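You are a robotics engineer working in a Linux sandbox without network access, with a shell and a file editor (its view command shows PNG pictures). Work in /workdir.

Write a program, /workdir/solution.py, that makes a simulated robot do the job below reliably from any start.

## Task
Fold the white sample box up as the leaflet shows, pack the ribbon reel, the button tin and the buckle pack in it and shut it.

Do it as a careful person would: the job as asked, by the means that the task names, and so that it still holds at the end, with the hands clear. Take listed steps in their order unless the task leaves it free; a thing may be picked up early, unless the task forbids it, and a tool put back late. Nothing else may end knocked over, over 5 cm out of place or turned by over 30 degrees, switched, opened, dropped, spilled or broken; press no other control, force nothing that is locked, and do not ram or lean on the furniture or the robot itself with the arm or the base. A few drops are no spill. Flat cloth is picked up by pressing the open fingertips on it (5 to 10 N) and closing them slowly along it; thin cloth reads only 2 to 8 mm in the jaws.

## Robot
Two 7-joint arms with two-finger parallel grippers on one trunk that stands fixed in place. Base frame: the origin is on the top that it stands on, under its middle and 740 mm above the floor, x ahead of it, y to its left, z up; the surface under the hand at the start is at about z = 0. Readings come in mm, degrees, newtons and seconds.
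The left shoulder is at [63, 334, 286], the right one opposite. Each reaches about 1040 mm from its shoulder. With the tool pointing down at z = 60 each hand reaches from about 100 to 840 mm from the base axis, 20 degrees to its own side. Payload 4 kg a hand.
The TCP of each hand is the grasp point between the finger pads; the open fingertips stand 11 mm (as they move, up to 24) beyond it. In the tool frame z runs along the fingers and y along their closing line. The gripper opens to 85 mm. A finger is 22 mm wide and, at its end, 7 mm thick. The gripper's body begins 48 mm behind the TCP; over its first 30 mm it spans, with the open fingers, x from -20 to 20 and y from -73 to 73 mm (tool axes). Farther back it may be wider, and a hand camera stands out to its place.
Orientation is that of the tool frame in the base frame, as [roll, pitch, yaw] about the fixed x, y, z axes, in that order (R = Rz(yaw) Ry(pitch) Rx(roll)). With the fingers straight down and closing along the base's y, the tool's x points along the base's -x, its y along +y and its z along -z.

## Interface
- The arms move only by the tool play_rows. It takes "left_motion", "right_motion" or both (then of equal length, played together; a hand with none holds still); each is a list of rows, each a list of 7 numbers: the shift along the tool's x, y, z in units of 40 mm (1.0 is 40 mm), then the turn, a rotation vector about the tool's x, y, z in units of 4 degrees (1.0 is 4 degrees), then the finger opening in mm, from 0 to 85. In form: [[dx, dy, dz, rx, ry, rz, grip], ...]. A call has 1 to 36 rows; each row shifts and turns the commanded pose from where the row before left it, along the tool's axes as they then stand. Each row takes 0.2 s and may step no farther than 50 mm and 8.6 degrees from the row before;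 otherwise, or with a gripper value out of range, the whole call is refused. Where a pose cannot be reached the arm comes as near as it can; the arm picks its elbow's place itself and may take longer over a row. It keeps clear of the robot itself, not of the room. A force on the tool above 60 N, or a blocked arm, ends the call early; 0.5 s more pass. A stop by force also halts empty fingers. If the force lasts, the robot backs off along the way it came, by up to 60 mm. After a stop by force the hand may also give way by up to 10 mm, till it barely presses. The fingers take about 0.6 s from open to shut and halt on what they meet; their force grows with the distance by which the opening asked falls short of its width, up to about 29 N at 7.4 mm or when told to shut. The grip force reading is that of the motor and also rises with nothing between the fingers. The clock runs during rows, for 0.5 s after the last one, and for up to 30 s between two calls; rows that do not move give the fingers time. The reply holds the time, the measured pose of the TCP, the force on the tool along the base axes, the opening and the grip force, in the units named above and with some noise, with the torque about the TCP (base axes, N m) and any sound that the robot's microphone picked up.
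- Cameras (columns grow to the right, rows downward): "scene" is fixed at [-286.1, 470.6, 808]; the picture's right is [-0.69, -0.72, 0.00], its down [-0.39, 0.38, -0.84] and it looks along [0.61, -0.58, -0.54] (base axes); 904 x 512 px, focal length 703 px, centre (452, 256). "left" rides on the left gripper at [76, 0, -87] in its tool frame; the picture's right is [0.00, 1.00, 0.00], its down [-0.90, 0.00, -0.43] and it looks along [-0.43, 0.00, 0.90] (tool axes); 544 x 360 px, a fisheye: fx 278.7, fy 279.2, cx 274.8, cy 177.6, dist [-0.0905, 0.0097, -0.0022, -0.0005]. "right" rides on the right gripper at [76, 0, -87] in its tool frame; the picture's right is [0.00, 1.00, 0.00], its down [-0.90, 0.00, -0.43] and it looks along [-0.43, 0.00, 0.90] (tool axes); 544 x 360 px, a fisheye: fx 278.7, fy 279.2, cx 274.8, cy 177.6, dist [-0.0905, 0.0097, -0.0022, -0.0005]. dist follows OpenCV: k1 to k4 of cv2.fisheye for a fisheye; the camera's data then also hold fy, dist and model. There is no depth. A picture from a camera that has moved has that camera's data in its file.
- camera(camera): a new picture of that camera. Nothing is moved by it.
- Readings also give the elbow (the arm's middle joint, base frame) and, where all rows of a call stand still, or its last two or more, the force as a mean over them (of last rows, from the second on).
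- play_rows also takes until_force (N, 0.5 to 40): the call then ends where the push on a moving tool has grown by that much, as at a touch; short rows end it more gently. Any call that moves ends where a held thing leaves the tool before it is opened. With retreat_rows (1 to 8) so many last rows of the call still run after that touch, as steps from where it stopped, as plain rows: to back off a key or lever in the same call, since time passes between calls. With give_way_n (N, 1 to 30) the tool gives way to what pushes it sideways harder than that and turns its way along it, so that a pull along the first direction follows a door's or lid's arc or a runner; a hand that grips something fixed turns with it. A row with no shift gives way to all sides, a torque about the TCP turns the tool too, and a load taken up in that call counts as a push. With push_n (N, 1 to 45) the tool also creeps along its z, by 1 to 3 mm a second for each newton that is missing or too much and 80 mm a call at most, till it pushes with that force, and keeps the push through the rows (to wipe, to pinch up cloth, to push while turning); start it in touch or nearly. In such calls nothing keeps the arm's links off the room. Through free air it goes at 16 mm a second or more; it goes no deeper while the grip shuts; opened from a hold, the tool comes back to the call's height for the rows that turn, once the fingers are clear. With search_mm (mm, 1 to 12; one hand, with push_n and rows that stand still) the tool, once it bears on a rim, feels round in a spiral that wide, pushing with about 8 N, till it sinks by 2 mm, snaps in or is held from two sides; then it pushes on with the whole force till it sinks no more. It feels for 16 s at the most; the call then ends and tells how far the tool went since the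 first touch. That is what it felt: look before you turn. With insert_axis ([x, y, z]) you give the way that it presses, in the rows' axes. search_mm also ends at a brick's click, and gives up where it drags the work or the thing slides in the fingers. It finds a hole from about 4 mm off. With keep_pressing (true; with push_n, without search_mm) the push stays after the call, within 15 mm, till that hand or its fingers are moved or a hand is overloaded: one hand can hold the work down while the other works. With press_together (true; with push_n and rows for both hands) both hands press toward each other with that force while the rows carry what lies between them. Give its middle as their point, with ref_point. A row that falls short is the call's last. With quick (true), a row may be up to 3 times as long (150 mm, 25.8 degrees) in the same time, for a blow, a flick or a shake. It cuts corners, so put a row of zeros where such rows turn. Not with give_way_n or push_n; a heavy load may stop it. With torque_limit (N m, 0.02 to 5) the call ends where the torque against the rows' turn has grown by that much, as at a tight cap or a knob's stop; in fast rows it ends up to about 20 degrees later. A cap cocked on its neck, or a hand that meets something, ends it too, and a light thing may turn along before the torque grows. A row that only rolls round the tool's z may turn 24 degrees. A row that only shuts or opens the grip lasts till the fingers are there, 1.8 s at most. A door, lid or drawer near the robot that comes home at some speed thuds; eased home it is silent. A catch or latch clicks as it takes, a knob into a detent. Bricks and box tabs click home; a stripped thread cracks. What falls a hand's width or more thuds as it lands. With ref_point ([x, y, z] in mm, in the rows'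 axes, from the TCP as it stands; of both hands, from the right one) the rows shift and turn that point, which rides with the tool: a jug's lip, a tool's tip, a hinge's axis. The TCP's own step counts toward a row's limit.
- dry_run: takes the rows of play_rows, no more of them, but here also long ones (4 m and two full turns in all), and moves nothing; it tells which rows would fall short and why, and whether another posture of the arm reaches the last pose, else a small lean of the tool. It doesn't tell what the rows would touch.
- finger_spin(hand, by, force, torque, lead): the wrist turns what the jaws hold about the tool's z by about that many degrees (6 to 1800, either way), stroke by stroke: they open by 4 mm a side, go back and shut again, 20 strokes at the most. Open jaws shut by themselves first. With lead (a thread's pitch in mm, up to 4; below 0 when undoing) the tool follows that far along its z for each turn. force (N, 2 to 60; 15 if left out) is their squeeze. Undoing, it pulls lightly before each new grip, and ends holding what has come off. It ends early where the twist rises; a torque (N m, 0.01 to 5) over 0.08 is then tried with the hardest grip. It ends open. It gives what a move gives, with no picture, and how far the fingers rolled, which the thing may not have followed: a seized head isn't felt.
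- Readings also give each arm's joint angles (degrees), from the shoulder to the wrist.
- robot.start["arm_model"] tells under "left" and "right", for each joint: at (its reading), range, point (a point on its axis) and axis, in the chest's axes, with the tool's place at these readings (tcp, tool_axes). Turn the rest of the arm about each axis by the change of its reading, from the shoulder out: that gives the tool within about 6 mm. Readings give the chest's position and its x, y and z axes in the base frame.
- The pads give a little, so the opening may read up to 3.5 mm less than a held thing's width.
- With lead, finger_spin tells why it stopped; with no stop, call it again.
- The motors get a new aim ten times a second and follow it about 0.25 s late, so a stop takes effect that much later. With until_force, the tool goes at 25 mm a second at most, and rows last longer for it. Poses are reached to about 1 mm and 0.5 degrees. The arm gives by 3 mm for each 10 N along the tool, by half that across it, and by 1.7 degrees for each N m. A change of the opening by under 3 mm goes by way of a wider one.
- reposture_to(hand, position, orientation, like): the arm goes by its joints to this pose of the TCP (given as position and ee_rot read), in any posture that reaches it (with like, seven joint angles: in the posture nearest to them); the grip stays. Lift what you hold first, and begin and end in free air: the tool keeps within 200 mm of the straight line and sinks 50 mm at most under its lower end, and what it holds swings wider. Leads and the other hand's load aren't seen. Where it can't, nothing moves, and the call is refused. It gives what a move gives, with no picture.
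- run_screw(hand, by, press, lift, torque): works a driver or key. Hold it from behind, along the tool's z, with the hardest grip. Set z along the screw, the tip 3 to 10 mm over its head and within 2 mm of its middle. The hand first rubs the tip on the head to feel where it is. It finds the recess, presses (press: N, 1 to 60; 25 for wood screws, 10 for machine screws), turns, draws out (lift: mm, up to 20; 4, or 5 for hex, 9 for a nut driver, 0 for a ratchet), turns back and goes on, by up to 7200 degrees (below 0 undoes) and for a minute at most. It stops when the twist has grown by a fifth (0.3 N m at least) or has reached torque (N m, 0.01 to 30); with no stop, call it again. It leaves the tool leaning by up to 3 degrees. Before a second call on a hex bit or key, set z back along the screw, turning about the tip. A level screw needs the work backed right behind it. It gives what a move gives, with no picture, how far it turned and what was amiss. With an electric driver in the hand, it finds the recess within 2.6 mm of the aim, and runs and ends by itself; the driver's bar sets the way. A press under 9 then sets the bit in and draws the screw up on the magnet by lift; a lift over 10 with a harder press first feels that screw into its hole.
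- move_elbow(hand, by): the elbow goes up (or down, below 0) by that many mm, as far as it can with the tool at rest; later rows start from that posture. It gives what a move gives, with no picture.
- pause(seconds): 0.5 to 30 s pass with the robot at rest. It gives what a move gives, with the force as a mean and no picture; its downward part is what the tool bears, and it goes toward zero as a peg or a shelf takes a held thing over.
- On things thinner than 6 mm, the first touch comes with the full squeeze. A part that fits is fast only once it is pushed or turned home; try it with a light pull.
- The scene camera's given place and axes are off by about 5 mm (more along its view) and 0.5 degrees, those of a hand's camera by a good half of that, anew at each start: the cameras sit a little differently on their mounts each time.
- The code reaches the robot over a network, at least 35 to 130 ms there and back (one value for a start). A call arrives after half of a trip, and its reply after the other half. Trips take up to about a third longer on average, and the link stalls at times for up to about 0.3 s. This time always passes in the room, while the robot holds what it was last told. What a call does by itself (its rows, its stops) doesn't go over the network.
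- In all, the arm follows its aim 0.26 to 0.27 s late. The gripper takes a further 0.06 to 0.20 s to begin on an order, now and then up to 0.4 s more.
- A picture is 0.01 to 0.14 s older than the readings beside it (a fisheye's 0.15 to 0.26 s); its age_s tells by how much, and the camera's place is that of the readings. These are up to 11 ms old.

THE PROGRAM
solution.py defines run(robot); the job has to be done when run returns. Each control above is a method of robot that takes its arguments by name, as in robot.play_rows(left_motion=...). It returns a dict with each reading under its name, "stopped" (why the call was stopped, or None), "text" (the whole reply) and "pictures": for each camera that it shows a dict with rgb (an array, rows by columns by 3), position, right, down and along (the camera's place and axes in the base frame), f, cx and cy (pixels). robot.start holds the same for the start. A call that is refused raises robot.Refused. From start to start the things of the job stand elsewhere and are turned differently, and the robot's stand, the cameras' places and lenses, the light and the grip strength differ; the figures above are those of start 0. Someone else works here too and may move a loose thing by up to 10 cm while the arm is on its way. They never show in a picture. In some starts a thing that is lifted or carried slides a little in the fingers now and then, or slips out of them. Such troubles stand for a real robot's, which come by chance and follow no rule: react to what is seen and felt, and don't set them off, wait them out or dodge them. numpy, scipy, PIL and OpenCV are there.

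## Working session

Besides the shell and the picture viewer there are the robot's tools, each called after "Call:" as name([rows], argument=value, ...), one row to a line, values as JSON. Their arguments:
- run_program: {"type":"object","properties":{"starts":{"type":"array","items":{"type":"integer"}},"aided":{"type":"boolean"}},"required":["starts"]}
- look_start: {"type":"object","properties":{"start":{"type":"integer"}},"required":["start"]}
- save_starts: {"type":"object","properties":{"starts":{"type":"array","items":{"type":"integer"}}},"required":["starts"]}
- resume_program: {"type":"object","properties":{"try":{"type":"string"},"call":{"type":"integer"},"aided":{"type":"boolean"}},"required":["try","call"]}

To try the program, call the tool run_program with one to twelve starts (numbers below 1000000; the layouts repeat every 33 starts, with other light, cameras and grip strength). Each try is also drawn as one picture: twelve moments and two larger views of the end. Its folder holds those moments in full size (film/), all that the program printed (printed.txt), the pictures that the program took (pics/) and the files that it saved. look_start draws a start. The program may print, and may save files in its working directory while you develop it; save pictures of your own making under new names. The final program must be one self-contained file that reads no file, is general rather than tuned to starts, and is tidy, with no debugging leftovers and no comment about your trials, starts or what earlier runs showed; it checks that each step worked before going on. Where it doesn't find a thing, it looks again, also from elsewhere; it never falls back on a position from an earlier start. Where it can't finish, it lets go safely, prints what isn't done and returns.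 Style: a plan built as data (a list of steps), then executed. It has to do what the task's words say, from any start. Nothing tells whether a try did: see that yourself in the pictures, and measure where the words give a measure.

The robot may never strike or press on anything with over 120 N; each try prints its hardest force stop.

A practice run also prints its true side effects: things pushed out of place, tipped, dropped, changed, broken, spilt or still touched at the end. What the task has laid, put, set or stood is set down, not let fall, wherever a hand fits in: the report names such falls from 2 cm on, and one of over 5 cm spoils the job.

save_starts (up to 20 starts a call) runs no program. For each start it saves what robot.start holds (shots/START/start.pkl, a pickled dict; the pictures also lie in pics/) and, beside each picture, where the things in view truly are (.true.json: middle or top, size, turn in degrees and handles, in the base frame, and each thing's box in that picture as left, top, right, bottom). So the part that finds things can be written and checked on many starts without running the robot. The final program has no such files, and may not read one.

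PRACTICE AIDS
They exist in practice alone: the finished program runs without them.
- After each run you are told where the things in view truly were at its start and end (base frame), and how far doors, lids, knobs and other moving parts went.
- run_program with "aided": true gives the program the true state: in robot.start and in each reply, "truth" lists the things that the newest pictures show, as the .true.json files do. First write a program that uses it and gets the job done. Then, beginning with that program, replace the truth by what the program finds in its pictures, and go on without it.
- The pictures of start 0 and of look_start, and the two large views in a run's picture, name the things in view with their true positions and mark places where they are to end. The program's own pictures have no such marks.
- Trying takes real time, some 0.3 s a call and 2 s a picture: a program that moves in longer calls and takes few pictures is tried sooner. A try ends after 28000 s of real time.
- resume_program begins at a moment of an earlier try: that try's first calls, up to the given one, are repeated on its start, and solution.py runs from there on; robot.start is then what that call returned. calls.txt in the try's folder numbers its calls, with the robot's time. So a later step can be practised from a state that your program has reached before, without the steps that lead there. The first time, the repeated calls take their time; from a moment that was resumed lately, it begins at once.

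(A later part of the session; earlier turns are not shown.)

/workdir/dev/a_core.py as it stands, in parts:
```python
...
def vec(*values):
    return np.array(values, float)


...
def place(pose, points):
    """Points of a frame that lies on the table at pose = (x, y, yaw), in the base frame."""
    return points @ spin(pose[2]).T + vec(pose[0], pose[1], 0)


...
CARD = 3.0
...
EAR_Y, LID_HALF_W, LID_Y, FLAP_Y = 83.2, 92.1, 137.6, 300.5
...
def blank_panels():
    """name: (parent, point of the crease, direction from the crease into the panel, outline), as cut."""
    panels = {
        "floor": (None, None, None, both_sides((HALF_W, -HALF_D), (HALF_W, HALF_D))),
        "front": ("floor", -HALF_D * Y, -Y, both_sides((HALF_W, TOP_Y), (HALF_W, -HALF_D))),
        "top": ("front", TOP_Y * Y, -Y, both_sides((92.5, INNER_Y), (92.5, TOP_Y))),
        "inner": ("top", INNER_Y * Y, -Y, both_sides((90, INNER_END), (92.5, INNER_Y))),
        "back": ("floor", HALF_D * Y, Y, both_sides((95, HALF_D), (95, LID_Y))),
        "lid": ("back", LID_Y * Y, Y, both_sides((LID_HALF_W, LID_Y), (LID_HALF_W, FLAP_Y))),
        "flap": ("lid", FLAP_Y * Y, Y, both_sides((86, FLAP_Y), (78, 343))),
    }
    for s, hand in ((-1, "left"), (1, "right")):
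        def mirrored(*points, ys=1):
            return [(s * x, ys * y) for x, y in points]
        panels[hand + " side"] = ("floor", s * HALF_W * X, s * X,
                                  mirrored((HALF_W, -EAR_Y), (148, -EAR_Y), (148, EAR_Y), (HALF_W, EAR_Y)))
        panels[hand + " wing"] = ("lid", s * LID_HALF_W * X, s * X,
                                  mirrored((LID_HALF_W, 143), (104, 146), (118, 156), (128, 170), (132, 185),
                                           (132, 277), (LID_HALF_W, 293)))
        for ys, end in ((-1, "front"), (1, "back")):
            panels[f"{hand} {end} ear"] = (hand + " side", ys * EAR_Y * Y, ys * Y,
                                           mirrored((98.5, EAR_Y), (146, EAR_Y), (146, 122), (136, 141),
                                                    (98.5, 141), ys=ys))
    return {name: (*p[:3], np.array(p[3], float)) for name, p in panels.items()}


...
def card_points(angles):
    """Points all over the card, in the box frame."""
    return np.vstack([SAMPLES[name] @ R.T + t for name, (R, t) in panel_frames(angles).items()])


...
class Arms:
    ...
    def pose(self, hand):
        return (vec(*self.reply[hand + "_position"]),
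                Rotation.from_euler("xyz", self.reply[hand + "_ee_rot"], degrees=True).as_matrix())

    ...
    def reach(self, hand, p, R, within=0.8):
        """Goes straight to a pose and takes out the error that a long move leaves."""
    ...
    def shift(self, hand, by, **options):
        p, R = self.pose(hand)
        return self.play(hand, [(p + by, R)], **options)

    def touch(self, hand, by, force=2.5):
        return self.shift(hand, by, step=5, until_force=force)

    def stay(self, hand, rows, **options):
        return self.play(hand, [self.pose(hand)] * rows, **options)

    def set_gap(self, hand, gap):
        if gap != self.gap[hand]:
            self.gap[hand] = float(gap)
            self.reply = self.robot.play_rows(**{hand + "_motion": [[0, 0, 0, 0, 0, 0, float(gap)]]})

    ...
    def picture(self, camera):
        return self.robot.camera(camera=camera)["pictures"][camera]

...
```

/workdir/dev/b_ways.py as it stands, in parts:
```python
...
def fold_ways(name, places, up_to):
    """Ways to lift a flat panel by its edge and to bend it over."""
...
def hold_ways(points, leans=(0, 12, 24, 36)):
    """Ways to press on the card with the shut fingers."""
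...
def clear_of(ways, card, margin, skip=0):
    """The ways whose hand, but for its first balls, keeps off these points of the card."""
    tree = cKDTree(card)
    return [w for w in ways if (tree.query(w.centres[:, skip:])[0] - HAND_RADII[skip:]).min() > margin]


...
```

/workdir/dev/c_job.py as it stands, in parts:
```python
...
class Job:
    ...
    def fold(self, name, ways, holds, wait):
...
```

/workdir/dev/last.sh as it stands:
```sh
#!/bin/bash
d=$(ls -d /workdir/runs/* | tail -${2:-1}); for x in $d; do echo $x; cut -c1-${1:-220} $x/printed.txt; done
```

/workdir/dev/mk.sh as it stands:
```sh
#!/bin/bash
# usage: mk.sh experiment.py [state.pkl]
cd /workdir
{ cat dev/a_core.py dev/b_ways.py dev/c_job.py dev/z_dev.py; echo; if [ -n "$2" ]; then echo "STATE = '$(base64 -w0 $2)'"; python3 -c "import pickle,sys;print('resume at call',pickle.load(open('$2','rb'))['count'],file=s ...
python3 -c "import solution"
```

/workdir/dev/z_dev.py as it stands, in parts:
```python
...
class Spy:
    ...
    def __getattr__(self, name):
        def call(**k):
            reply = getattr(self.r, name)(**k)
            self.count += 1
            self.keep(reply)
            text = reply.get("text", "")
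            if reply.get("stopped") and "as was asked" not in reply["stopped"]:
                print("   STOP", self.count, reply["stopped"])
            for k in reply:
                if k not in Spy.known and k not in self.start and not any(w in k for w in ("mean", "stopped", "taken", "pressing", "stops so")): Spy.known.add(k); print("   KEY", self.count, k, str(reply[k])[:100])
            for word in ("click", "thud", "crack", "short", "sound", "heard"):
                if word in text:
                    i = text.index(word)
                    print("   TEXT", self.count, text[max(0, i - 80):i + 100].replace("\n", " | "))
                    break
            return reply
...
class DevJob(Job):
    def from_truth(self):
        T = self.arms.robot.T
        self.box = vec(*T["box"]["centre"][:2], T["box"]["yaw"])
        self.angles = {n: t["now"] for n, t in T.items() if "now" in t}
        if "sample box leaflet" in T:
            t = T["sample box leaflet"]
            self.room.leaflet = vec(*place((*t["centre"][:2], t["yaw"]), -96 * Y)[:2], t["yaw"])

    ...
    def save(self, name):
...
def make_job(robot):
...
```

Call:
run_program(starts=[28,61], aided=true)

```text
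start 28: the program ran to its end; ended at 179 s after 89 calls; force stops 0; side effects: trim box is still touched; trim box front is still touched; trim box inner is still touched; picture: runs/032_start28/film.png
truly, at the start (base frame, mm): white sample box middle [499.0, -244.0, 2.0], turned 6.0 degrees; ribbon reel middle [788.0, -525.0, 19.0], turned 122.0 degrees; white sample box inside top [499.0, -243.0, 3.0], turned 6.0 degrees; button tin middle [716.0, -570.0, 18.0], turned 122.0 degrees; buckle pack middle [633.0, -622.0, 18.0], turned 122.0 degrees; white sample box left lid wing middle [364.0, -35.0, 2.0], turned to 0.0 degrees (shut 90.0, open 0.0); white sample box lid middle [476.0, -26.0, 2.0], turned to -0.0 degrees (shut 90.0, open 0.0); white sample box left back ear middle [366.0, -146.0, 2.0], turned to 0.0 degrees (shut 90.0, open 0.0); white sample box lid flap middle [465.0, 76.0, 2.0], turned to 0.0 degrees (shut 90.0, open 0.0); white sample box back wall middle [487.0, -133.0, 2.0], turned to -0.0 degrees (shut 90.0, open 0.0); sample box leaflet middle [278.0, -593.0, 133.0], turned 136.0 degrees; white sample box right lid wing middle [587.0, -11.0, 2.0], turned to 0.0 degrees (shut 90.0, open 0.0); white sample box left front ear middle [389.0, -369.0, 2.0], turned to -0.0 degrees (shut 90.0, open 0.0); white sample box inner wall middle [517.0, -413.0, 2.0], turned to -0.0 degrees (shut 90.0, open 0.0); white sample box left side middle [377.0, -257.0, 2.0], turned to -0.0 degrees (shut 90.0, open 0.0); white sample box wall top middle [514.0, -385.0, 2.0], turned to -0.0 degrees (shut 90.0, open 0.0)
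truly, at the end (base frame, mm): white sample box middle [508.0, -251.0, 2.0], turned 7.0 degrees; ribbon reel middle [788.0, -525.0, 19.0], turned 122.0 degrees; white sample box inside top [508.0, -249.0, 3.0], turned 7.0 degrees; button tin middle [716.0, -570.0, 18.0], turned 122.0 degrees; buckle pack middle [633.0, -622.0, 18.0], turned 122.0 degrees; white sample box wall top middle [517.0, -333.0, 52.0], turned to 97.6 degrees (shut 90.0, open 0.0); white sample box inner wall middle [515.0, -313.0, 33.0], turned to 40.4 degrees (shut 90.0, open 0.0); white sample box front wall middle [518.0, -337.0, 27.0], turned to 90.2 degrees (shut 90.0, open 0.0); white sample box back wall middle [495.0, -139.0, 2.0], turned to 0.2 degrees (shut 90.0, open 0.0); white sample box right front ear middle [584.0, -325.0, 27.0], turned to 91.5 degrees (shut 90.0, open 0.0); white sample box right back ear middle [565.0, -157.0, 27.0], turned to 83.4 degrees (shut 90.0, open 0.0); white sample box right side middle [603.0, -240.0, 27.0], turned to 90.6 degrees (shut 90.0, open 0.0); white sample box left front ear middle [399.0, -376.0, 2.0], turned to -0.0 degrees (shut 90.0, open 0.0); white sample box left back ear middle [374.0, -153.0, 2.0], turned to 0.2 degrees (shut 90.0, open 0.0); white sample box left side middle [386.0, -265.0, 2.0], turned to 0.1 degrees (shut 90.0, open 0.0); white sample box lid middle [483.0, -33.0, 2.0], turned to -0.2 degrees (shut 90.0, open 0.0)
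truly, parts that move: white sample box left lid wing turns from 90 (shut) to 0 (open) degrees: 0 at the start, 0 to 0 on the way, 0 at the end; white sample box lid turns from 90 (shut) to 0 (open) degrees: -0 at the start, -0.3 to -0 on the way, -0.2 at the end; white sample box left back ear turns from 90 (shut) to 0 (open) degrees: 0 at the start, 0 to 0.2 on the way, 0.2 at the end; white sample box lid flap turns from 90 (shut) to 0 (open) degrees: 0 at the start, 0 to 0 on the way, 0 at the end; white sample box back wall turns from 90 (shut) to 0 (open) degrees: -0 at the start, -0 to 0.3 on the way, 0.2 at the end; white sample box right lid wing turns from 90 (shut) to 0 (open) degrees: 0 at the start, 0 to 0 on the way, -0 at the end; white sample box left front ear turns from 90 (shut) to 0 (open) degrees: -0 at the start, -0 to -0 on the way, -0 at the end; white sample box inner wall turns from 90 (shut) to 0 (open) degrees: -0 at the start, -0 to 40.5 on the way, 40.4 at the end
H[-5.4  4.9 24.6] | [497.0, -249.0, 1.0] 5.0 0 rbe=-40 rs=92 rfe=-40?
[23 t40] edge right tcp[-121.7  -41.3   21.4] F[1.  0.9 2.3] H[-5.1  4.  25.9] | [497.0, -249.0, 1.0] 5.0 0 rbe=-40 rs=92 rfe=-40?
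[24 t41] preload right tcp[-114.1  -41.4   20.4] F[-8.8 -3.5  5. ] H[-2.5  2.9 25.6] | [500.0, -248.0, 2.0] 5.0 0 rbe=-40 rs=92 rfe=-40?
[25 t44] lifted right tcp[-72.1 -42.3  56.5] F[-1.3  0.   0.4] H[ 1.   3.9 26.1] [-2.1 -0.2 -0. ] | [505.0, -247.0, 1.0] 6.0 0 rbe=-40 rs=92 rfe=-40?
[28 t54] over right tcp[-44.4 -39.4  40.4] F[ 0.5  0.1 -0.2] H[ 1.7  2.9 26.1] | [505.0, -247.0, 1.0] 6.0 0 rbe=-40 rs=92 rfe=-40
[29 t56] away right tcp[-99.2 -39.2  98.4] F[-0.1 -0.3 -0.6] H[ 1.4  3.3 24. ] | [505.0, -247.0, 1.0] 6.0 0 rbe=-40 rs=92 rfe=-40?
=== saved sides at call 29
[40 t81] away right tcp[-116.3 -112.4   91. ] F[ 0.3 -0.1 -0.4] H[-1.9  2.5 19.4] | [505.0, -247.0, 2.0] 6.0 0 rbe=-40 rs=92 rfe=-40
[50 t106] away right tcp[  62.4 -117.    90.3] F[ 0.2 -0.9  0. ] H[-2.   2.8 18.8] | [506.0, -248.0, 2.0] 6.0 0 rbe=-40 rs=89 rfe=82
[60 t126] away right tcp[ 64.9 115.2  90.3] F[ 0.1  0.7 -0.9] H[-1.4  3.8 19. ] | [506.0, -249.0, 2.0] 7.0 0 rbe=83 rs=88 rfe=82
[71 t151] away left tcp[-116.1  113.1   92.9] F[-0.1 -0.4  0.3] H[-3.5  0.1 20.2] | [506.0, -249.0, 2.0] 7.0 0 rbe=83 rs=88 rfe=82
=== saved ears at call 71
[83 t165] table right tcp[  -1.3 -170.5   21.2] F[ 0.1  0.5 -0.9] H[-2.4  4.1 22.5] | [508.0, -251.0, 2.0] 7.0 0 rbe=83 rs=88 rfe=82
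[84 t166] edge right tcp[  -0.8 -164.1   21.8] F[ 0.4 -1.1 -0.3] H[-2.8  4.1 22.5] | [508.0, -251.0, 2.0] 7.0 0 rbe=83 rs=88 rfe=82
[85 t167] preload right tcp[  -1.  -162.6   22.3] F[  0.6 -13.2   0.6] H[-2.8  4.7 22. ] | [508.0, -251.0, 2.0] 7.0 0 rbe=83 rs=88 rfe=82
[86 t170] lifted right tcp[  -0.9 -139.    66.5] F[-1.2 -7.7  5.8] H[-2.   5.4 23.3] | [508.0, -250.0, 2.0] 7.0 0 inner=15 top=42 rbe=83 rs=88 rfe=82
[87 t173] up right tcp[  -1.  -111.4  107.1] F[ 1.5 -1.4  1.9] H[-1.8  4.1 23.4] | [508.0, -250.0, 2.0] 7.0 0 inner=13 top=52 rbe=83 rs=86 front=51 rfe=84
=== saved up at call 87
[88 t175] up right tcp[  -1.2 -123.4  101.1] F[-1.3 -1.9  0.3] H[-2.4  5.2 23.5] 49.8 0.1 | [508.0, -250.0, 2.0] 7.0 0 inner=9 top=44 rbe=83 rs=86 front=66 rfe=86
   STOP 89 stopped in row 9 (right hand): the held thing left the tool; the commanded pose is now the measured one
[89 t179] JAM right tcp[  1.7 -74.7  47.3] F[-0.3 -1.  -1.4] H[-2.5  4.8 24.2] 32.6 4.5 | [508.0, -251.0, 2.0] 7.0 0 inner=40 top=98 rbe=83 rs=91 front=90 rfe=92

start 61: the program ran to its end; ended at 192 s after 92 calls; force stops 0; side effects: trim box is still touched; picture: runs/032_start61/film.png
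truly, at the start (base frame, mm): white sample box middle [499.0, -244.0, 2.0], turned 6.0 degrees; ribbon reel middle [789.0, -525.0, 19.0], turned 122.0 degrees; white sample box inside top [499.0, -242.0, 3.0], turned 6.0 degrees; button tin middle [716.0, -570.0, 18.0], turned 122.0 degrees; buckle pack middle [633.0, -622.0, 18.0], turned 122.0 degrees; sample box leaflet middle [279.0, -593.0, 133.0], turned 136.0 degrees; white sample box right lid wing middle [587.0, -11.0, 2.0], turned to 0.0 degrees (shut 90.0, open 0.0); white sample box lid middle [476.0, -26.0, 2.0], turned to -0.0 degrees (shut 90.0, open 0.0); white sample box right back ear middle [608.0, -120.0, 2.0], turned to 0.0 degrees (shut 90.0, open 0.0); white sample box back wall middle [487.0, -133.0, 2.0], turned to -0.0 degrees (shut 90.0, open 0.0); white sample box lid flap middle [465.0, 76.0, 2.0], turned to 0.0 degrees (shut 90.0, open 0.0); white sample box left lid wing middle [364.0, -35.0, 2.0], turned to 0.0 degrees (shut 90.0, open 0.0); white sample box left front ear middle [390.0, -369.0, 2.0], turned to -0.0 degrees (shut 90.0, open 0.0); white sample box inner wall middle [517.0, -413.0, 2.0], turned to -0.0 degrees (shut 90.0, open 0.0); white sample box left back ear middle [366.0, -146.0, 2.0], turned to 0.0 degrees (shut 90.0, open 0.0); white sample box wall top middle [514.0, -385.0, 2.0], turned to -0.0 degrees (shut 90.0, open 0.0)
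truly, at the end (base frame, mm): white sample box middle [501.0, -247.0, 1.0], turned 6.0 degrees; ribbon reel middle [789.0, -525.0, 19.0], turned 122.0 degrees; white sample box inside top [501.0, -245.0, 3.0], turned 6.0 degrees; button tin middle [716.0, -570.0, 18.0], turned 122.0 degrees; buckle pack middle [633.0, -622.0, 18.0], turned 122.0 degrees; white sample box wall top middle [510.0, -330.0, 53.0], turned to 79.0 degrees (shut 90.0, open 0.0); white sample box back wall middle [489.0, -135.0, 2.0], turned to 0.2 degrees (shut 90.0, open 0.0); white sample box inner wall middle [510.0, -326.0, 29.0], turned to 100.0 degrees (shut 90.0, open 0.0); white sample box right back ear middle [559.0, -153.0, 27.0], turned to 82.7 degrees (shut 90.0, open 0.0); white sample box front wall middle [510.0, -333.0, 27.0], turned to 89.6 degrees (shut 90.0, open 0.0); white sample box left back ear middle [424.0, -167.0, 27.0], turned to 82.4 degrees (shut 90.0, open 0.0); white sample box right front ear middle [577.0, -322.0, 27.0], turned to 89.6 degrees (shut 90.0, open 0.0); white sample box left front ear middle [443.0, -337.0, 27.0], turned to 89.6 degrees (shut 90.0, open 0.0); white sample box right side middle [597.0, -236.0, 27.0], turned to 90.6 degrees (shut 90.0, open 0.0); white sample box left side middle [405.0, -257.0, 27.0], turned to 90.6 degrees (shut 90.0, open 0.0); white sample box lid middle [477.0, -29.0, 2.0], turned to -0.2 degrees (shut 90.0, open 0.0)
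truly, parts that move: white sample box right lid wing turns from 90 (shut) to 0 (open) degrees: 0 at the start, 0 to 0 on the way, -0 at the end; white sample box lid turns from 90 (shut) to 0 (open) degrees: -0 at the start, -0.3 to -0 on the way, -0.2 at the end; white sample box right back ear turns from 90 (shut) to 0 (open) degrees: 0 at the start, -78.1 to 146.5 on the way, 82.7 at the end; white sample box back wall turns from 90 (shut) to 0 (open) degrees: -0 at the start, -0 to 0.3 on the way, 0.2 at the end; white sample box lid flap turns from 90 (shut) to 0 (open) degrees: 0 at the start, 0 to 0 on the way, 0 at the end; white sample box left lid wing turns from 90 (shut) to 0 (open) degrees: 0 at the start, 0 to 0 on the way, 0 at the end; white sample box left front ear turns from 90 (shut) to 0 (open) degrees: -0 at the start, -77.6 to 141.8 on the way, 89.6 at the end; white sample box inner wall turns from 90 (shut) to 0 (open) degrees: -0 at the start, -0 to 109.1 on the way, 100 at the end
nner=13 lbe=82 top=45 ls=86 rs=86 front=54 rfe=85
=== saved up at call 78
[79 t174] up right tcp[  -1.1 -123.1  101. ] F[-0.1 -0.9  0.9] H[-2.5  4.8 22.5] 49.9 0.0 | [501.0, -244.0, 1.0] 7.0 0 rbe=83 lfe=86 inner=11 lbe=82 top=41 ls=85 rs=86 front=67 rfe=86
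[80 t179] down right tcp[  1.5 -72.6  27.5] F[0.2 3.3 0.8] H[-2.   4.1 23.1] 32.3 1.4 | [501.0, -244.0, 1.0] 7.0 0 rbe=83 lfe=91 inner=55 lbe=82 top=97 ls=91 rs=91 front=90 rfe=91
[81 t181] pinch right tcp[  0.1 -85.6  29.3] F[ 0.2 -2.1 -0.1] H[-3.1  2.2 23.1] 9.6 15.7 | [501.0, -247.0, 1.0] 6.0 0 rbe=83 lfe=90 inner=109 lbe=82 top=71 ls=91 rs=91 front=90 rfe=90
[82 t182] pinched right tcp[  0.1 -85.6  29.3] F[-0.6 -3.2 -0.4] H[-1.7  1.6 23.2] 9.6 15.1 | [501.0, -247.0, 1.0] 6.0 0 rbe=83 lfe=90 inner=109 lbe=82 top=71 ls=91 rs=91 front=90 rfe=90
[83 t183] loose right tcp[  0.4 -85.3  30.5] F[ 0.5  0.  -0.9] H[-2.2  0.6 23. ] 12.4 0.2 | [501.0, -247.0, 1.0] 6.0 0 rbe=83 lfe=90 inner=103 lbe=82 top=76 ls=91 rs=91 front=90 rfe=90
[84 t184] risen right tcp[  0.1 -85.1  44.7] F[-0.  -0.2 -0.1] H[-2.6  1.3 23.4] 12.4 0.0 | [501.0, -247.0, 1.0] 6.0 0 rbe=83 lfe=90 inner=103 lbe=82 top=76 ls=91 rs=91 front=90 rfe=90
[85 t185] again right tcp[  0.3 -85.8  44.7] F[ 1.5 -1.9  1.6] H[-0.8  0.6 22.5] 9.4 21.3 | [501.0, -247.0, 1.0] 6.0 0 rbe=83 lfe=90 inner=104 lbe=82 top=77 ls=91 rs=91 front=90 rfe=90
[86 t186] lower right tcp[  0.4 -85.7  44.7] F[-1.2 -3.3  5.2] H[-2.3  0.9 21.8] 9.4 21.5 | [501.0, -247.0, 1.0] 6.0 0 rbe=83 lfe=90 inner=104 lbe=82 top=77 ls=91 rs=91 front=90 rfe=90
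[87 t187] lower right tcp[  0.4 -85.7  44.7] F[-3.8 -2.  13.8] H[-2.2  1.5 21.5] 9.4 22.1 | [501.0, -247.0, 1.0] 6.0 0 rbe=83 lfe=90 inner=103 lbe=82 top=77 ls=91 rs=91 front=90 rfe=90
[88 t188] lower right tcp[  0.4 -85.7  44.6] F[-5.  -2.5 17.4] H[-1.9  1.8 23.2] 9.4 21.7 | [501.0, -247.0, 1.0] 6.0 0 rbe=83 lfe=90 inner=103 lbe=82 top=77 ls=91 rs=91 front=90 rfe=90
[89 t188] lower right tcp[  0.5 -85.7  44.5] F[-5.5 -2.7 22.7] H[-1.9  0.5 22.8] 9.4 21.8 | [501.0, -247.0, 1.0] 6.0 0 rbe=83 lfe=90 inner=102 lbe=82 top=78 ls=91 rs=91 front=90 rfe=90
[90 t190] open right tcp[  0.5 -85.7  44.7] F[-0.2  0.4 -0.9] H[-1.9  0.6 23.1] 30.6 0.0 | [501.0, -247.0, 1.0] 6.0 0 rbe=83 lfe=90 inner=100 lbe=82 top=79 ls=91 rs=91 front=90 rfe=90
[91 t192] free right tcp[  0.2 -84.9  97.6] F[ 1.1 -0.3  0.1] H[-2.   1.1 22.1] 30.6 0.0 | [501.0, -247.0, 1.0] 6.0 0 rbe=83 lfe=90 inner=100 lbe=82 top=79 ls=91 rs=91 front=90 rfe=90
=== saved front at call 91
```

```bash
cd /workdir; dev/last.sh 220 2 | grep -v -E "table|edge|preload"
```

```text
/workdir/runs/032_start28
   KEY 1 left joints allow a turn about the tool's z of [80.0, -360.0]
   KEY 6 right joints allow a turn about the tool's z of [120.0, -300.0]
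[12 t19] lifted right tcp[ 93.9 -41.3  54.9] F[-0.   0.5  0.2] H[-5.7  4.8 26.1] [ 0.4  0.  -0. ] | [497.0, -248.0, 1.0] 5.0 0 rs=15
[15 t30] over right tcp[ 45.2 -40.6  40.6] F[ 5.5 -2.1 13.8] H[-4.7  4.2 25.3] | [497.0, -248.0, 1.0] 5.0 0 rbe=-76 rs=160 rfe=-76
[16 t31] away right tcp[ 92.1 -39.9  85.5] F[ 0.7 -0.6  0.6] H[-5.3  4.5 25.9] | [497.0, -249.0, 1.0] 5.0 0 rbe=-40 rs=92 rfe=-40
[25 t44] lifted right tcp[-72.1 -42.3  56.5] F[-1.3  0.   0.4] H[ 1.   3.9 26.1] [-2.1 -0.2 -0. ] | [505.0, -247.0, 1.0] 6.0 0 rbe=-40 rs=92 rfe=-40?
[28 t54] over right tcp[-44.4 -39.4  40.4] F[ 0.5  0.1 -0.2] H[ 1.7  2.9 26.1] | [505.0, -247.0, 1.0] 6.0 0 rbe=-40 rs=92 rfe=-40
[29 t56] away right tcp[-99.2 -39.2  98.4] F[-0.1 -0.3 -0.6] H[ 1.4  3.3 24. ] | [505.0, -247.0, 1.0] 6.0 0 rbe=-40 rs=92 rfe=-40?
=== saved sides at call 29
[40 t81] away right tcp[-116.3 -112.4   91. ] F[ 0.3 -0.1 -0.4] H[-1.9  2.5 19.4] | [505.0, -247.0, 2.0] 6.0 0 rbe=-40 rs=92 rfe=-40
[50 t106] away right tcp[  62.4 -117.    90.3] F[ 0.2 -0.9  0. ] H[-2.   2.8 18.8] | [506.0, -248.0, 2.0] 6.0 0 rbe=-40 rs=89 rfe=82
[60 t126] away right tcp[ 64.9 115.2  90.3] F[ 0.1  0.7 -0.9] H[-1.4  3.8 19. ] | [506.0, -249.0, 2.0] 7.0 0 rbe=83 rs=88 rfe=82
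[71 t151] away left tcp[-116.1  113.1   92.9] F[-0.1 -0.4  0.3] H[-3.5  0.1 20.2] | [506.0, -249.0, 2.0] 7.0 0 rbe=83 rs=88 rfe=82
=== saved ears at call 71
[86 t170] lifted right tcp[  -0.9 -139.    66.5] F[-1.2 -7.7  5.8] H[-2.   5.4 23.3] | [508.0, -250.0, 2.0] 7.0 0 inner=15 top=42 rbe=83 rs=88 rfe=82
[87 t173] up right tcp[  -1.  -111.4  107.1] F[ 1.5 -1.4  1.9] H[-1.8  4.1 23.4] | [508.0, -250.0, 2.0] 7.0 0 inner=13 top=52 rbe=83 rs=86 front=51 rfe=84
=== saved up at call 87
[88 t175] up right tcp[  -1.2 -123.4  101.1] F[-1.3 -1.9  0.3] H[-2.4  5.2 23.5] 49.8 0.1 | [508.0, -250.0, 2.0] 7.0 0 inner=9 top=44 rbe=83 rs=86 front=66 rfe=86
   STOP 89 stopped in row 9 (right hand): the held thing left the tool; the commanded pose is now the measured one
[89 t179] JAM right tcp[  1.7 -74.7  47.3] F[-0.3 -1.  -1.4] H[-2.5  4.8 24.2] 32.6 4.5 | [508.0, -251.0, 2.0] 7.0 0 inner=40 top=98 rbe=83 rs=91 front=90 rfe=92
/workdir/runs/032_start61
   KEY 1 left joints allow a turn about the tool's z of [80.0, -360.0]
   KEY 6 right joints allow a turn about the tool's z of [120.0, -300.0]
[11 t16] lifted right tcp[ 97.5 -42.1  59.8] F[ 7.  -1.9  2.4] H[-3.6  3.  25.6] [ 0.5  0.  -0. ] | [498.0, -248.0, 1.0] 5.0 0 rs=47
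[14 t27] over right tcp[ 43.6 -39.1  40.9] F[ 8.  -0.1 18.1] H[-3.6  3.6 24.9] | [498.0, -248.0, 1.0] 5.0 0 rbe=-78 rs=161 rfe=-78
[15 t29] away right tcp[ 91.1 -41.5  84.6] F[ 0.7 -0.3 -0.3] H[-3.5  3.  24.3] | [498.0, -248.0, 1.0] 5.0 0 rbe=-43 rs=94 rfe=-43
[24 t41] lifted right tcp[-94.8 -41.3  54.1] F[-10.2  -2.3   3.2] H[ 1.7  2.9 25.2] [-6.  -0.5 -0. ] | [506.0, -247.0, 1.0] 7.0 0 rbe=-43 ls=40 rs=93 rfe=-43?
[27 t51] over right tcp[-42.9 -39.4  39.9] F[-7.9  2.2 14.6] H[ 3.1  2.2 24.7] | [507.0, -247.0, 1.0] 7.0 0 rbe=-43 lfe=-78 lbe=-78 ls=161 rs=93 rfe=-43
[28 t54] away right tcp[-97.6 -40.6  90.7] F[ 0.5 -0.2  0.3] H[ 2.6  1.9 25.2] | [507.0, -247.0, 1.0] 7.0 0 rbe=-43 lfe=-42 lbe=-42 ls=93 rs=93 rfe=-43?
=== saved sides at call 28
[38 t79] away right tcp[ -60.8 -114.3   90.7] F[ 0.5 -0.6 -0.6] H[-2.8  4.7 20. ] | [498.0, -241.0, 2.0] 7.0 0 rbe=-43 lfe=80 lbe=-42 ls=89 rs=93 rfe=-43
[42 t92] away right tcp[  62.5 -116.9   91.5] F[-0.1 -0.5 -0.6] H[-2.9  3.9 19.9] | [498.0, -241.0, 2.0] 6.0 0 rbe=-43 lfe=80 lbe=-42 ls=89 rs=86 rfe=82
[52 t120] away right tcp[ 63.7 115.8  90. ] F[ 0.2 -0.4 -0.7] H[-0.8  2.9 18.7] | [499.0, -243.0, 2.0] 7.0 0 rbe=83 lfe=80 lbe=-42 ls=89 rs=88 rfe=82
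[63 t145] away left tcp[-61.5 115.   92.2] F[-0.1 -0.5  0.4] H[-3.1 -0.7 20.2] | [499.0, -243.0, 2.0] 7.0 0 rbe=83 lfe=80 lbe=82 ls=90 rs=88 rfe=82
=== saved ears at call 63
[77 t170] lifted right tcp[   1.  -137.7   67.4] F[-1.4 -7.3  4.3] H[-2.3  4.9 22.7] | [501.0, -244.0, 1.0] 7.0 0 rbe=83 lfe=80 inner=16 lbe=82 top=42 ls=90 rs=88 rfe=82
[78 t173] up right tcp[  -1.4 -112.7  109. ] F[ 1.5 -2.8  1.6] H[-1.8  4.1 22.4] | [501.0, -244.0, 1.0] 7.0 0 rbe=83 lfe=84 inner=13 lbe=82 top=45 ls=86 rs=86 front=54 rfe=85
=== saved up at call 78
[79 t174] up right tcp[  -1.1 -123.1  101. ] F[-0.1 -0.9  0.9] H[-2.5  4.8 22.5] 49.9 0.0 | [501.0, -244.0, 1.0] 7.0 0 rbe=83 lfe=86 inner=11 lbe=82 top=41 ls=85 rs=86 front=67 rfe=86
[80 t179] down right tcp[  1.5 -72.6  27.5] F[0.2 3.3 0.8] H[-2.   4.1 23.1] 32.3 1.4 | [501.0, -244.0, 1.0] 7.0 0 rbe=83 lfe=91 inner=55 lbe=82 top=97 ls=91 rs=91 front=90 rfe=91
[81 t181] pinch right tcp[  0.1 -85.6  29.3] F[ 0.2 -2.1 -0.1] H[-3.1  2.2 23.1] 9.6 15.7 | [501.0, -247.0, 1.0] 6.0 0 rbe=83 lfe=90 inner=109 lbe=82 top=71 ls=91 rs=91 front=90 rfe=90
[82 t182] pinched right tcp[  0.1 -85.6  29.3] F[-0.6 -3.2 -0.4] H[-1.7  1.6 23.2] 9.6 15.1 | [501.0, -247.0, 1.0] 6.0 0 rbe=83 lfe=90 inner=109 lbe=82 top=71 ls=91 rs=91 front=90 rfe=90
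[83 t183] loose right tcp[  0.4 -85.3  30.5] F[ 0.5  0.  -0.9] H[-2.2  0.6 23. ] 12.4 0.2 | [501.0, -247.0, 1.0] 6.0 0 rbe=83 lfe=90 inner=103 lbe=82 top=76 ls=91 rs=91 front=90 rfe=90
[84 t184] risen right tcp[  0.1 -85.1  44.7] F[-0.  -0.2 -0.1] H[-2.6  1.3 23.4] 12.4 0.0 | [501.0, -247.0, 1.0] 6.0 0 rbe=83 lfe=90 inner=103 lbe=82 top=76 ls=91 rs=91 front=90 rfe=90
[85 t185] again right tcp[  0.3 -85.8  44.7] F[ 1.5 -1.9  1.6] H[-0.8  0.6 22.5] 9.4 21.3 | [501.0, -247.0, 1.0] 6.0 0 rbe=83 lfe=90 inner=104 lbe=82 top=77 ls=91 rs=91 front=90 rfe=90
[86 t186] lower right tcp[  0.4 -85.7  44.7] F[-1.2 -3.3  5.2] H[-2.3  0.9 21.8] 9.4 21.5 | [501.0, -247.0, 1.0] 6.0 0 rbe=83 lfe=90 inner=104 lbe=82 top=77 ls=91 rs=91 front=90 rfe=90
[87 t187] lower right tcp[  0.4 -85.7  44.7] F[-3.8 -2.  13.8] H[-2.2  1.5 21.5] 9.4 22.1 | [501.0, -247.0, 1.0] 6.0 0 rbe=83 lfe=90 inner=103 lbe=82 top=77 ls=91 rs=91 front=90 rfe=90
[88 t188] lower right tcp[  0.4 -85.7  44.6] F[-5.  -2.5 17.4] H[-1.9  1.8 23.2] 9.4 21.7 | [501.0, -247.0, 1.0] 6.0 0 rbe=83 lfe=90 inner=103 lbe=82 top=77 ls=91 rs=91 front=90 rfe=90
[89 t188] lower right tcp[  0.5 -85.7  44.5] F[-5.5 -2.7 22.7] H[-1.9  0.5 22.8] 9.4 21.8 | [501.0, -247.0, 1.0] 6.0 0 rbe=83 lfe=90 inner=102 lbe=82 top=78 ls=91 rs=91 front=90 rfe=90
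[90 t190] open right tcp[  0.5 -85.7  44.7] F[-0.2  0.4 -0.9] H[-1.9  0.6 23.1] 30.6 0.0 | [501.0, -247.0, 1.0] 6.0 0 rbe=83 lfe=90 inner=100 lbe=82 top=79 ls=91 rs=91 front=90 rfe=90
[91 t192] free right tcp[  0.2 -84.9  97.6] F[ 1.1 -0.3  0.1] H[-2.   1.1 22.1] 30.6 0.0 | [501.0, -247.0, 1.0] 6.0 0 rbe=83 lfe=90 inner=100 lbe=82 top=79 ls=91 rs=91 front=90 rfe=90
=== saved front at call 91
```

```bash
cd /workdir; python3 - <<'EOF'
p='dev/a_core.py'; s=open(p).read()
s=s.replace('("lid", s * LID_HALF_W * X, s * X,','("lid", s * LID_HALF_W * X + 231 * Y, s * X,')
open(p,'w').write(s)
p='dev/z_dev.py'; s=open(p).read()
s=s.replace('"pressing", "stops so")','"pressing", "stops so", "joints")')
open(p,'w').write(s)
EOF
cat > dev/x2.py <<'EOF'
def run(robot):
    job = make_job(robot); job.from_truth(); arms = job.arms
    hand, runs = job.extra
    def note(s): job.note(s, hand)
    p, R = arms.pose(hand)
    arms.set_gap(hand, 0)
    arms.reach(hand, place(job.box, vec(0, -76, 24 + 62)), R)
    arms.touch(hand, -15 * Z, 3)
    note("top")
    for f in (10, 20, 30, 45):
        arms.stay(hand, 8, push=-f * Z)
        note(f"press {f}")
    arms.shift(hand, 30 * Z)
    note("free")
    arms.picture(hand)
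    job.save("pressed")
    holds = hold_ways([vec(x, y, CARD) for x, y in ((0, 220), (0, 170), (0, 265), (-45, 220), (45, 220))])
    for name, places in (("flap", (0, -40, 40)), ("right wing", (0, -25, 25)), ("left wing", (0, -25, 25))):
        ways = fold_ways(name, places, 170)
        card = np.vstack([card_points({**job.angles, name: a}) for a in (60, 90, 115, 140, 165)])
        job.fold(name, ways, clear_of(holds, card[card[:, 2] > 8], 4), 4)
        job.from_truth()
    job.save("wings")
    arms.picture("scene")
EOF
dev/mk.sh x2.py runs/032_start61/state_front.pkl
```

```text
resume at call 91
```

Call:
resume_program(try="032_start61", call=91, aided=true)

```text
start 61: the program ran to its end; ended at 302 s after 60 calls; force stops 0; side effects: trim box lid is still touched; picture: runs/033_start61/film.png
truly, at the start (base frame, mm): white sample box middle [499.0, -244.0, 2.0], turned 6.0 degrees; ribbon reel middle [789.0, -525.0, 19.0], turned 122.0 degrees; white sample box inside top [499.0, -242.0, 3.0], turned 6.0 degrees; button tin middle [716.0, -570.0, 18.0], turned 122.0 degrees; buckle pack middle [633.0, -622.0, 18.0], turned 122.0 degrees; sample box leaflet middle [279.0, -593.0, 133.0], turned 136.0 degrees; white sample box right lid wing middle [587.0, -11.0, 2.0], turned to 0.0 degrees (shut 90.0, open 0.0); white sample box lid middle [476.0, -26.0, 2.0], turned to -0.0 degrees (shut 90.0, open 0.0); white sample box right back ear middle [608.0, -120.0, 2.0], turned to 0.0 degrees (shut 90.0, open 0.0); white sample box back wall middle [487.0, -133.0, 2.0], turned to -0.0 degrees (shut 90.0, open 0.0); white sample box lid flap middle [465.0, 76.0, 2.0], turned to 0.0 degrees (shut 90.0, open 0.0); white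 sample box left lid wing middle [364.0, -35.0, 2.0], turned to 0.0 degrees (shut 90.0, open 0.0); white sample box left front ear middle [390.0, -369.0, 2.0], turned to -0.0 degrees (shut 90.0, open 0.0); white sample box inner wall middle [517.0, -413.0, 2.0], turned to -0.0 degrees (shut 90.0, open 0.0); white sample box left back ear middle [366.0, -146.0, 2.0], turned to 0.0 degrees (shut 90.0, open 0.0); white sample box wall top middle [514.0, -385.0, 2.0], turned to -0.0 degrees (shut 90.0, open 0.0)
truly, at the end (base frame, mm): white sample box middle [577.0, -213.0, 110.0], turned -13.0 degrees; ribbon reel middle [789.0, -525.0, 19.0], turned 122.0 degrees; white sample box inside top [578.0, -211.0, 110.0], turned -13.0 degrees; button tin middle [716.0, -570.0, 18.0], turned 122.0 degrees; buckle pack middle [633.0, -622.0, 18.0], turned 122.0 degrees; white sample box left lid wing middle [449.0, -8.0, 48.0], turned to 0.9 degrees (shut 90.0, open 0.0); white sample box lid middle [542.0, -32.0, -10.0], turned to 0.2 degrees (shut 90.0, open 0.0); white sample box right lid wing middle [625.0, -36.0, -46.0], turned to 98.4 degrees (shut 90.0, open 0.0); white sample box back wall middle [559.0, -120.0, 49.0], turned to -1.2 degrees (shut 90.0, open 0.0); white sample box lid flap middle [525.0, 52.0, -66.0], turned to 0.8 degrees (shut 90.0, open 0.0); white sample box left back ear middle [521.0, -115.0, 116.0], turned to 82.8 degrees (shut 90.0, open 0.0); white sample box right back ear middle [633.0, -139.0, 42.0], turned to 77.7 degrees (shut 90.0, open 0.0); white sample box left side middle [512.0, -181.0, 178.0], turned to 90.6 degrees (shut 90.0, open 0.0); white sample box right side middle [670.0, -218.0, 76.0], turned to 90.7 degrees (shut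 90.0, open 0.0); white sample box left front ear middle [549.0, -257.0, 207.0], turned to 87.7 degrees (shut 90.0, open 0.0); white sample box right front ear middle [659.0, -282.0, 136.0], turned to 87.7 degrees (shut 90.0, open 0.0)
truly, parts that move: white sample box right lid wing turns from 90 (shut) to 0 (open) degrees: 0 at the start, 0 to 168.9 on the way, 98.4 at the end; white sample box lid turns from 90 (shut) to 0 (open) degrees: -0 at the start, -5.6 to 0.2 on the way, 0.2 at the end; white sample box right back ear turns from 90 (shut) to 0 (open) degrees: 0 at the start, -78.1 to 139.4 on the way, 77.7 at the end; white sample box back wall turns from 90 (shut) to 0 (open) degrees: -0 at the start, -3.3 to 4.1 on the way, -1.2 at the end; white sample box lid flap turns from 90 (shut) to 0 (open) degrees: 0 at the start, 0 to 1 on the way, 0.8 at the end; white sample box left lid wing turns from 90 (shut) to 0 (open) degrees: 0 at the start, -6.3 to 13.6 on the way, 0.9 at the end; white sample box left front ear turns from 90 (shut) to 0 (open) degrees: -0 at the start, -78.1 to 146.9 on the way, 87.7 at the end; white sample box inner wall turns from 90 (shut) to 0 (open) degrees: -0 at the start, -0 to 83.7 on the way, 46.5 at the end
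e=83 top=59? ls=91 rs=91 front=51? rfe=88
[125 t247] edge left tcp[104.9 255.6  19.6] F[-0.2 -0.5  0.9] H[-3.6 -2.8 26.1] | [503.0, -248.0, 2.0] 6.0 0 rw=2 rbe=78 flap=1 lfe=88 inner=47? lbe=83 top=59? ls=91 rs=91 front=51? rfe=88
[126 t248] preload left tcp[100.  259.3  19.9] F[11.2  0.7 -1.5] H[-4.  -0.7 25.6] | [505.0, -246.0, 2.0] 7.0 0 rw=4 rbe=78 flap=1 lfe=88 inner=47? lbe=83 top=59? ls=91 rs=91 front=51? rfe=88
[127 t251] lifted left tcp[ 85.4 260.8  48.9] F[8.2 3.5 2.7] H[-5.9 -1.7 26.8] [ 1.3  0.1 -0. ] | [506.0, -246.0, 2.0] 8.0 0 rw=47 rbe=78 flap=1 lfe=88 inner=47? lbe=83 top=59? ls=91 rs=91 front=51? rfe=88
[130 t262] over left tcp[ 44.  255.2  34.4] F[ 2.3 -0.9  4. ] H[-6.2 -0.8 26.1] | [508.0, -245.0, 2.0] 9.0 0 rw=169 rbe=78 flap=1 lfe=88 inner=47? lbe=83 top=59? ls=91 rs=91 front=51? rfe=88
[131 t264] away left tcp[ 83.8 255.7  82.6] F[-0.   0.5  0.7] H[-7.3 -0.4 26.6] | [508.0, -245.0, 2.0] 9.0 0 rw=99 rbe=78 flap=1 lfe=88 inner=47? lbe=83 top=59? ls=91 rs=91 front=51? rfe=88
[143 t285] table left tcp[-112.7  255.2   22.5] F[-0.6  0.9  2.7] H[-1.5  1.  26.5] | [505.0, -243.0, 6.0] 8.0 2 rw=99 lid=-1 rbe=78 flap=1 lfe=88? inner=46 lbe=83 top=59? ls=91 rs=91 front=51? rfe=88
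[144 t286] edge left tcp[-105.9  253.5   23.5] F[-7.3  0.4  4.7] H[-1.8  0.5 27.2] | [505.0, -243.0, 5.0] 8.0 2 rw=99 rbe=78 flap=1 lw=6 lfe=88? inner=46 lbe=83 top=59? ls=91 rs=91 front=51? rfe=88
[145 t288] preload left tcp[-101.5  254.1   21.3] F[-11.4  -1.2   4.1] H[-1.2 -0.  26.9] | [505.0, -243.0, 6.0] 8.0 3 rw=99 lid=-2 rbe=78 flap=1 lfe=88? inner=46 lbe=83 top=59? ls=91 rs=91 front=51? rfe=88
   STOP 146 stopped in row 8 (left hand): the held thing left the tool; the commanded pose is now the measured one
[146 t290] lifted left tcp[-95.5 255.7  38.1] F[-0.5  0.6  3. ] H[ 4.   0.2 23.5] [-2.3 -0.4 -0. ] | [508.0, -240.0, 27.0] 6.0 12 rw=99 lid=-5 rbe=78 back=-3 flap=1 lw=-3 lfe=88? inner=46 lbe=83 top=59? ls=91 rs=91 front=51? rfe=88
[149 t301] over left tcp[-25.1 257.   37.2] F[-2.8  7.5  7.4] H[27.2  4.3 17.1] | [578.0, -213.0, 110.0] -13.0 49 rw=98 rbe=78 back=-1 lw=14 lfe=88 inner=46? lbe=83 top=59? ls=91 rs=91 front=51? rfe=88
   STOP 150 stopped in row 4 (left hand): the held thing left the tool; the commanded pose is now the measured one
[150 t302] away left tcp[-46.5 254.9  42.9] F[0.1 2.2 3.9] H[26.9  4.4 19.5] | [577.0, -213.0, 110.0] -13.0 49 rw=98 rbe=78 back=-1 lfe=88 inner=46? lbe=83 top=59? ls=91 rs=91 front=51? rfe=88
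=== saved wings at call 150
```

```bash
cd /workdir; dev/last.sh 240 | head -24
```

```text
/workdir/runs/033_start61
[95 t195] top right tcp[ -0.3 -76.   79.6] F[-0.6 -0.2  1.3] H[-1.3 -0.2 23.7] | [503.0, -249.0, 1.0] 6.0 0 rbe=78 lfe=88 inner=56 lbe=83 top=65 ls=90 rs=90 front=50 rfe=88
[96 t197] press 10 right tcp[  0.1 -75.9  78.8] F[-3.5 -0.  10.8] H[-1.4 -1.8 22.8] | [503.0, -249.0, 1.0] 6.0 0 rbe=78 lfe=88 inner=56 lbe=83 top=65 ls=90 rs=90 front=50 rfe=88
[97 t199] press 20 right tcp[  0.2 -75.9  78.4] F[-7.1  0.6 20.1] H[-0.6 -0.7 22.7] | [503.0, -249.0, 1.0] 6.0 0 rbe=78 lfe=88 inner=60 lbe=83 top=62 ls=90 rs=90 front=50 rfe=88
[98 t201] press 30 right tcp[  0.3 -75.6  78.1] F[-9.7  0.5 29.3] H[-0.1 -2.1 22.3] | [503.0, -249.0, 1.0] 6.0 0 rbe=78 lfe=90 inner=64 lbe=83 top=57 ls=91 rs=91 front=51 rfe=90
[99 t203] press 45 right tcp[  0.5 -75.5  77.7] F[-14.1   2.1  43.8] H[-0.9 -0.6 23.8] | [504.0, -249.0, 1.0] 6.0 0 rbe=78 lfe=92 inner=70 lbe=83 top=52 ls=91 rs=91 front=52 rfe=92
[100 t204] free right tcp[  0.6 -77.5  85.4] F[ 1.  -0.6 -0.5] H[-1.3 -1.3 23.8] | [504.0, -249.0, 1.0] 6.0 0 rbe=78 lfe=88 inner=55 lbe=83 top=58 ls=91 rs=91 front=51 rfe=88
=== saved pressed at call 101
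[112 t221] table left tcp[ 40.8 324.1  19.2] F[-1.3  0.1  1. ] H[-4.2 -2.2 25.7] | [504.0, -247.0, 2.0] 7.0 0 rbe=78 lfe=88 inner=47? lbe=83 top=59? ls=91 rs=91 front=51? rfe=88
[113 t223] edge left tcp[ 41.1 317.1  19.2] F[-0.7  1.   2.1] H[-3.1 -2.4 24.9] | [504.0, -247.0, 2.0] 7.0 0 rbe=78 lfe=88 inner=47? lbe=83 top=59? ls=91 rs=91 front=51? rfe=88
[114 t224] preload left tcp[ 42.5 314.6  18.8] F[ 1.2 12.1  3.1] H[-3.2 -3.1 25.7] | [503.0, -248.0, 2.0] 6.0 0 rbe=78 lfe=88 inner=47? lbe=83 top=59? ls=91 rs=91 front=51? rfe=88
   STOP 115 stopped in row 3 (left hand): the held thing left the tool; the commanded pose is now the measured one
[115 t226] lifted left tcp[ 43.2 314.8  19.4] F[ 0.4 -0.2 -0.1] H[-3.5 -3.1 25.5] [-0.3  2.6 -0. ] | [503.0, -248.0, 2.0] 6.0 0 rbe=78 lfe=88 inner=47? lbe=83 top=59? ls=91 rs=91 front=51? rfe=88
[118 t236] over left tcp[ 40.3 251.3  34.4] F[-0.  -0.2  0.6] H[-2.2 -3.3 25.3] | [503.0, -248.0, 2.0] 6.0 0 rbe=78 flap=1 lfe=88 inner=47? lbe=83 top=59? ls=91 rs=91 front=51? rfe=88
[119 t238] away left tcp[ 41.4 296.4  88.8] F[-0.3  0.6  0.3] H[-3.  -3.7 25.5] | [503.0, -248.0, 2.0] 6.0 0 rbe=78 flap=1 lfe=88 inner=47? lbe=83 top=59? ls=91 rs=91 front=51? rfe=88
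[124 t246] table left tcp[111.3 256.2  19.4] F[ 0.1 -0.7  0.2] H[-3.2 -4.1 26. ] | [503.0, -248.0, 2.0] 6.0 0 rbe=78 flap=1 lfe=88 inner=47? lbe=83 top=59? ls=91 rs=91 front=51? rfe=88
[125 t247] edge left tcp[104.9 255.6  19.6] F[-0.2 -0.5  0.9] H[-3.6 -2.8 26.1] | [503.0, -248.0, 2.0] 6.0 0 rw=2 rbe=78 flap=1 lfe=88 inner=47? lbe=83 top=59? ls=91 rs=91 front=51? rfe=88
[126 t248] preload left tcp[100.  259.3  19.9] F[11.2  0.7 -1.5] H[-4.  -0.7 25.6] | [505.0, -246.0, 2.0] 7.0 0 rw=4 rbe=78 flap=1 lfe=88 inner=47? lbe=83 top=59? ls=91 rs=91 front=51? rfe=88
[127 t251] lifted left tcp[ 85.4 260.8  48.9] F[8.2 3.5 2.7] H[-5.9 -1.7 26.8] [ 1.3  0.1 -0. ] | [506.0, -246.0, 2.0] 8.0 0 rw=47 rbe=78 flap=1 lfe=88 inner=47? lbe=83 top=59? ls=91 rs=91 front=51? rfe=88
[130 t262] over left tcp[ 44.  255.2  34.4] F[ 2.3 -0.9  4. ] H[-6.2 -0.8 26.1] | [508.0, -245.0, 2.0] 9.0 0 rw=169 rbe=78 flap=1 lfe=88 inner=47? lbe=83 top=59? ls=91 rs=91 front=51? rfe=88
[131 t264] away left tcp[ 83.8 255.7  82.6] F[-0.   0.5  0.7] H[-7.3 -0.4 26.6] | [508.0, -245.0, 2.0] 9.0 0 rw=99 rbe=78 flap=1 lfe=88 inner=47? lbe=83 top=59? ls=91 rs=91 front=51? rfe=88
[143 t285] table left tcp[-112.7  255.2   22.5] F[-0.6  0.9  2.7] H[-1.5  1.  26.5] | [505.0, -243.0, 6.0] 8.0 2 rw=99 lid=-1 rbe=78 flap=1 lfe=88? inner=46 lbe=83 top=59? ls=91 rs=91 front=51? rfe=88
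[144 t286] edge left tcp[-105.9  253.5   23.5] F[-7.3  0.4  4.7] H[-1.8  0.5 27.2] | [505.0, -243.0, 5.0] 8.0 2 rw=99 rbe=78 flap=1 lw=6 lfe=88? inner=46 lbe=83 top=59? ls=91 rs=91 front=51? rfe=88
[145 t288] preload left tcp[-101.5  254.1   21.3] F[-11.4  -1.2   4.1] H[-1.2 -0.  26.9] | [505.0, -243.0, 6.0] 8.0 3 rw=99 lid=-2 rbe=78 flap=1 lfe=88? inner=46 lbe=83 top=59? ls=91 rs=91 front=51? rfe=88
```

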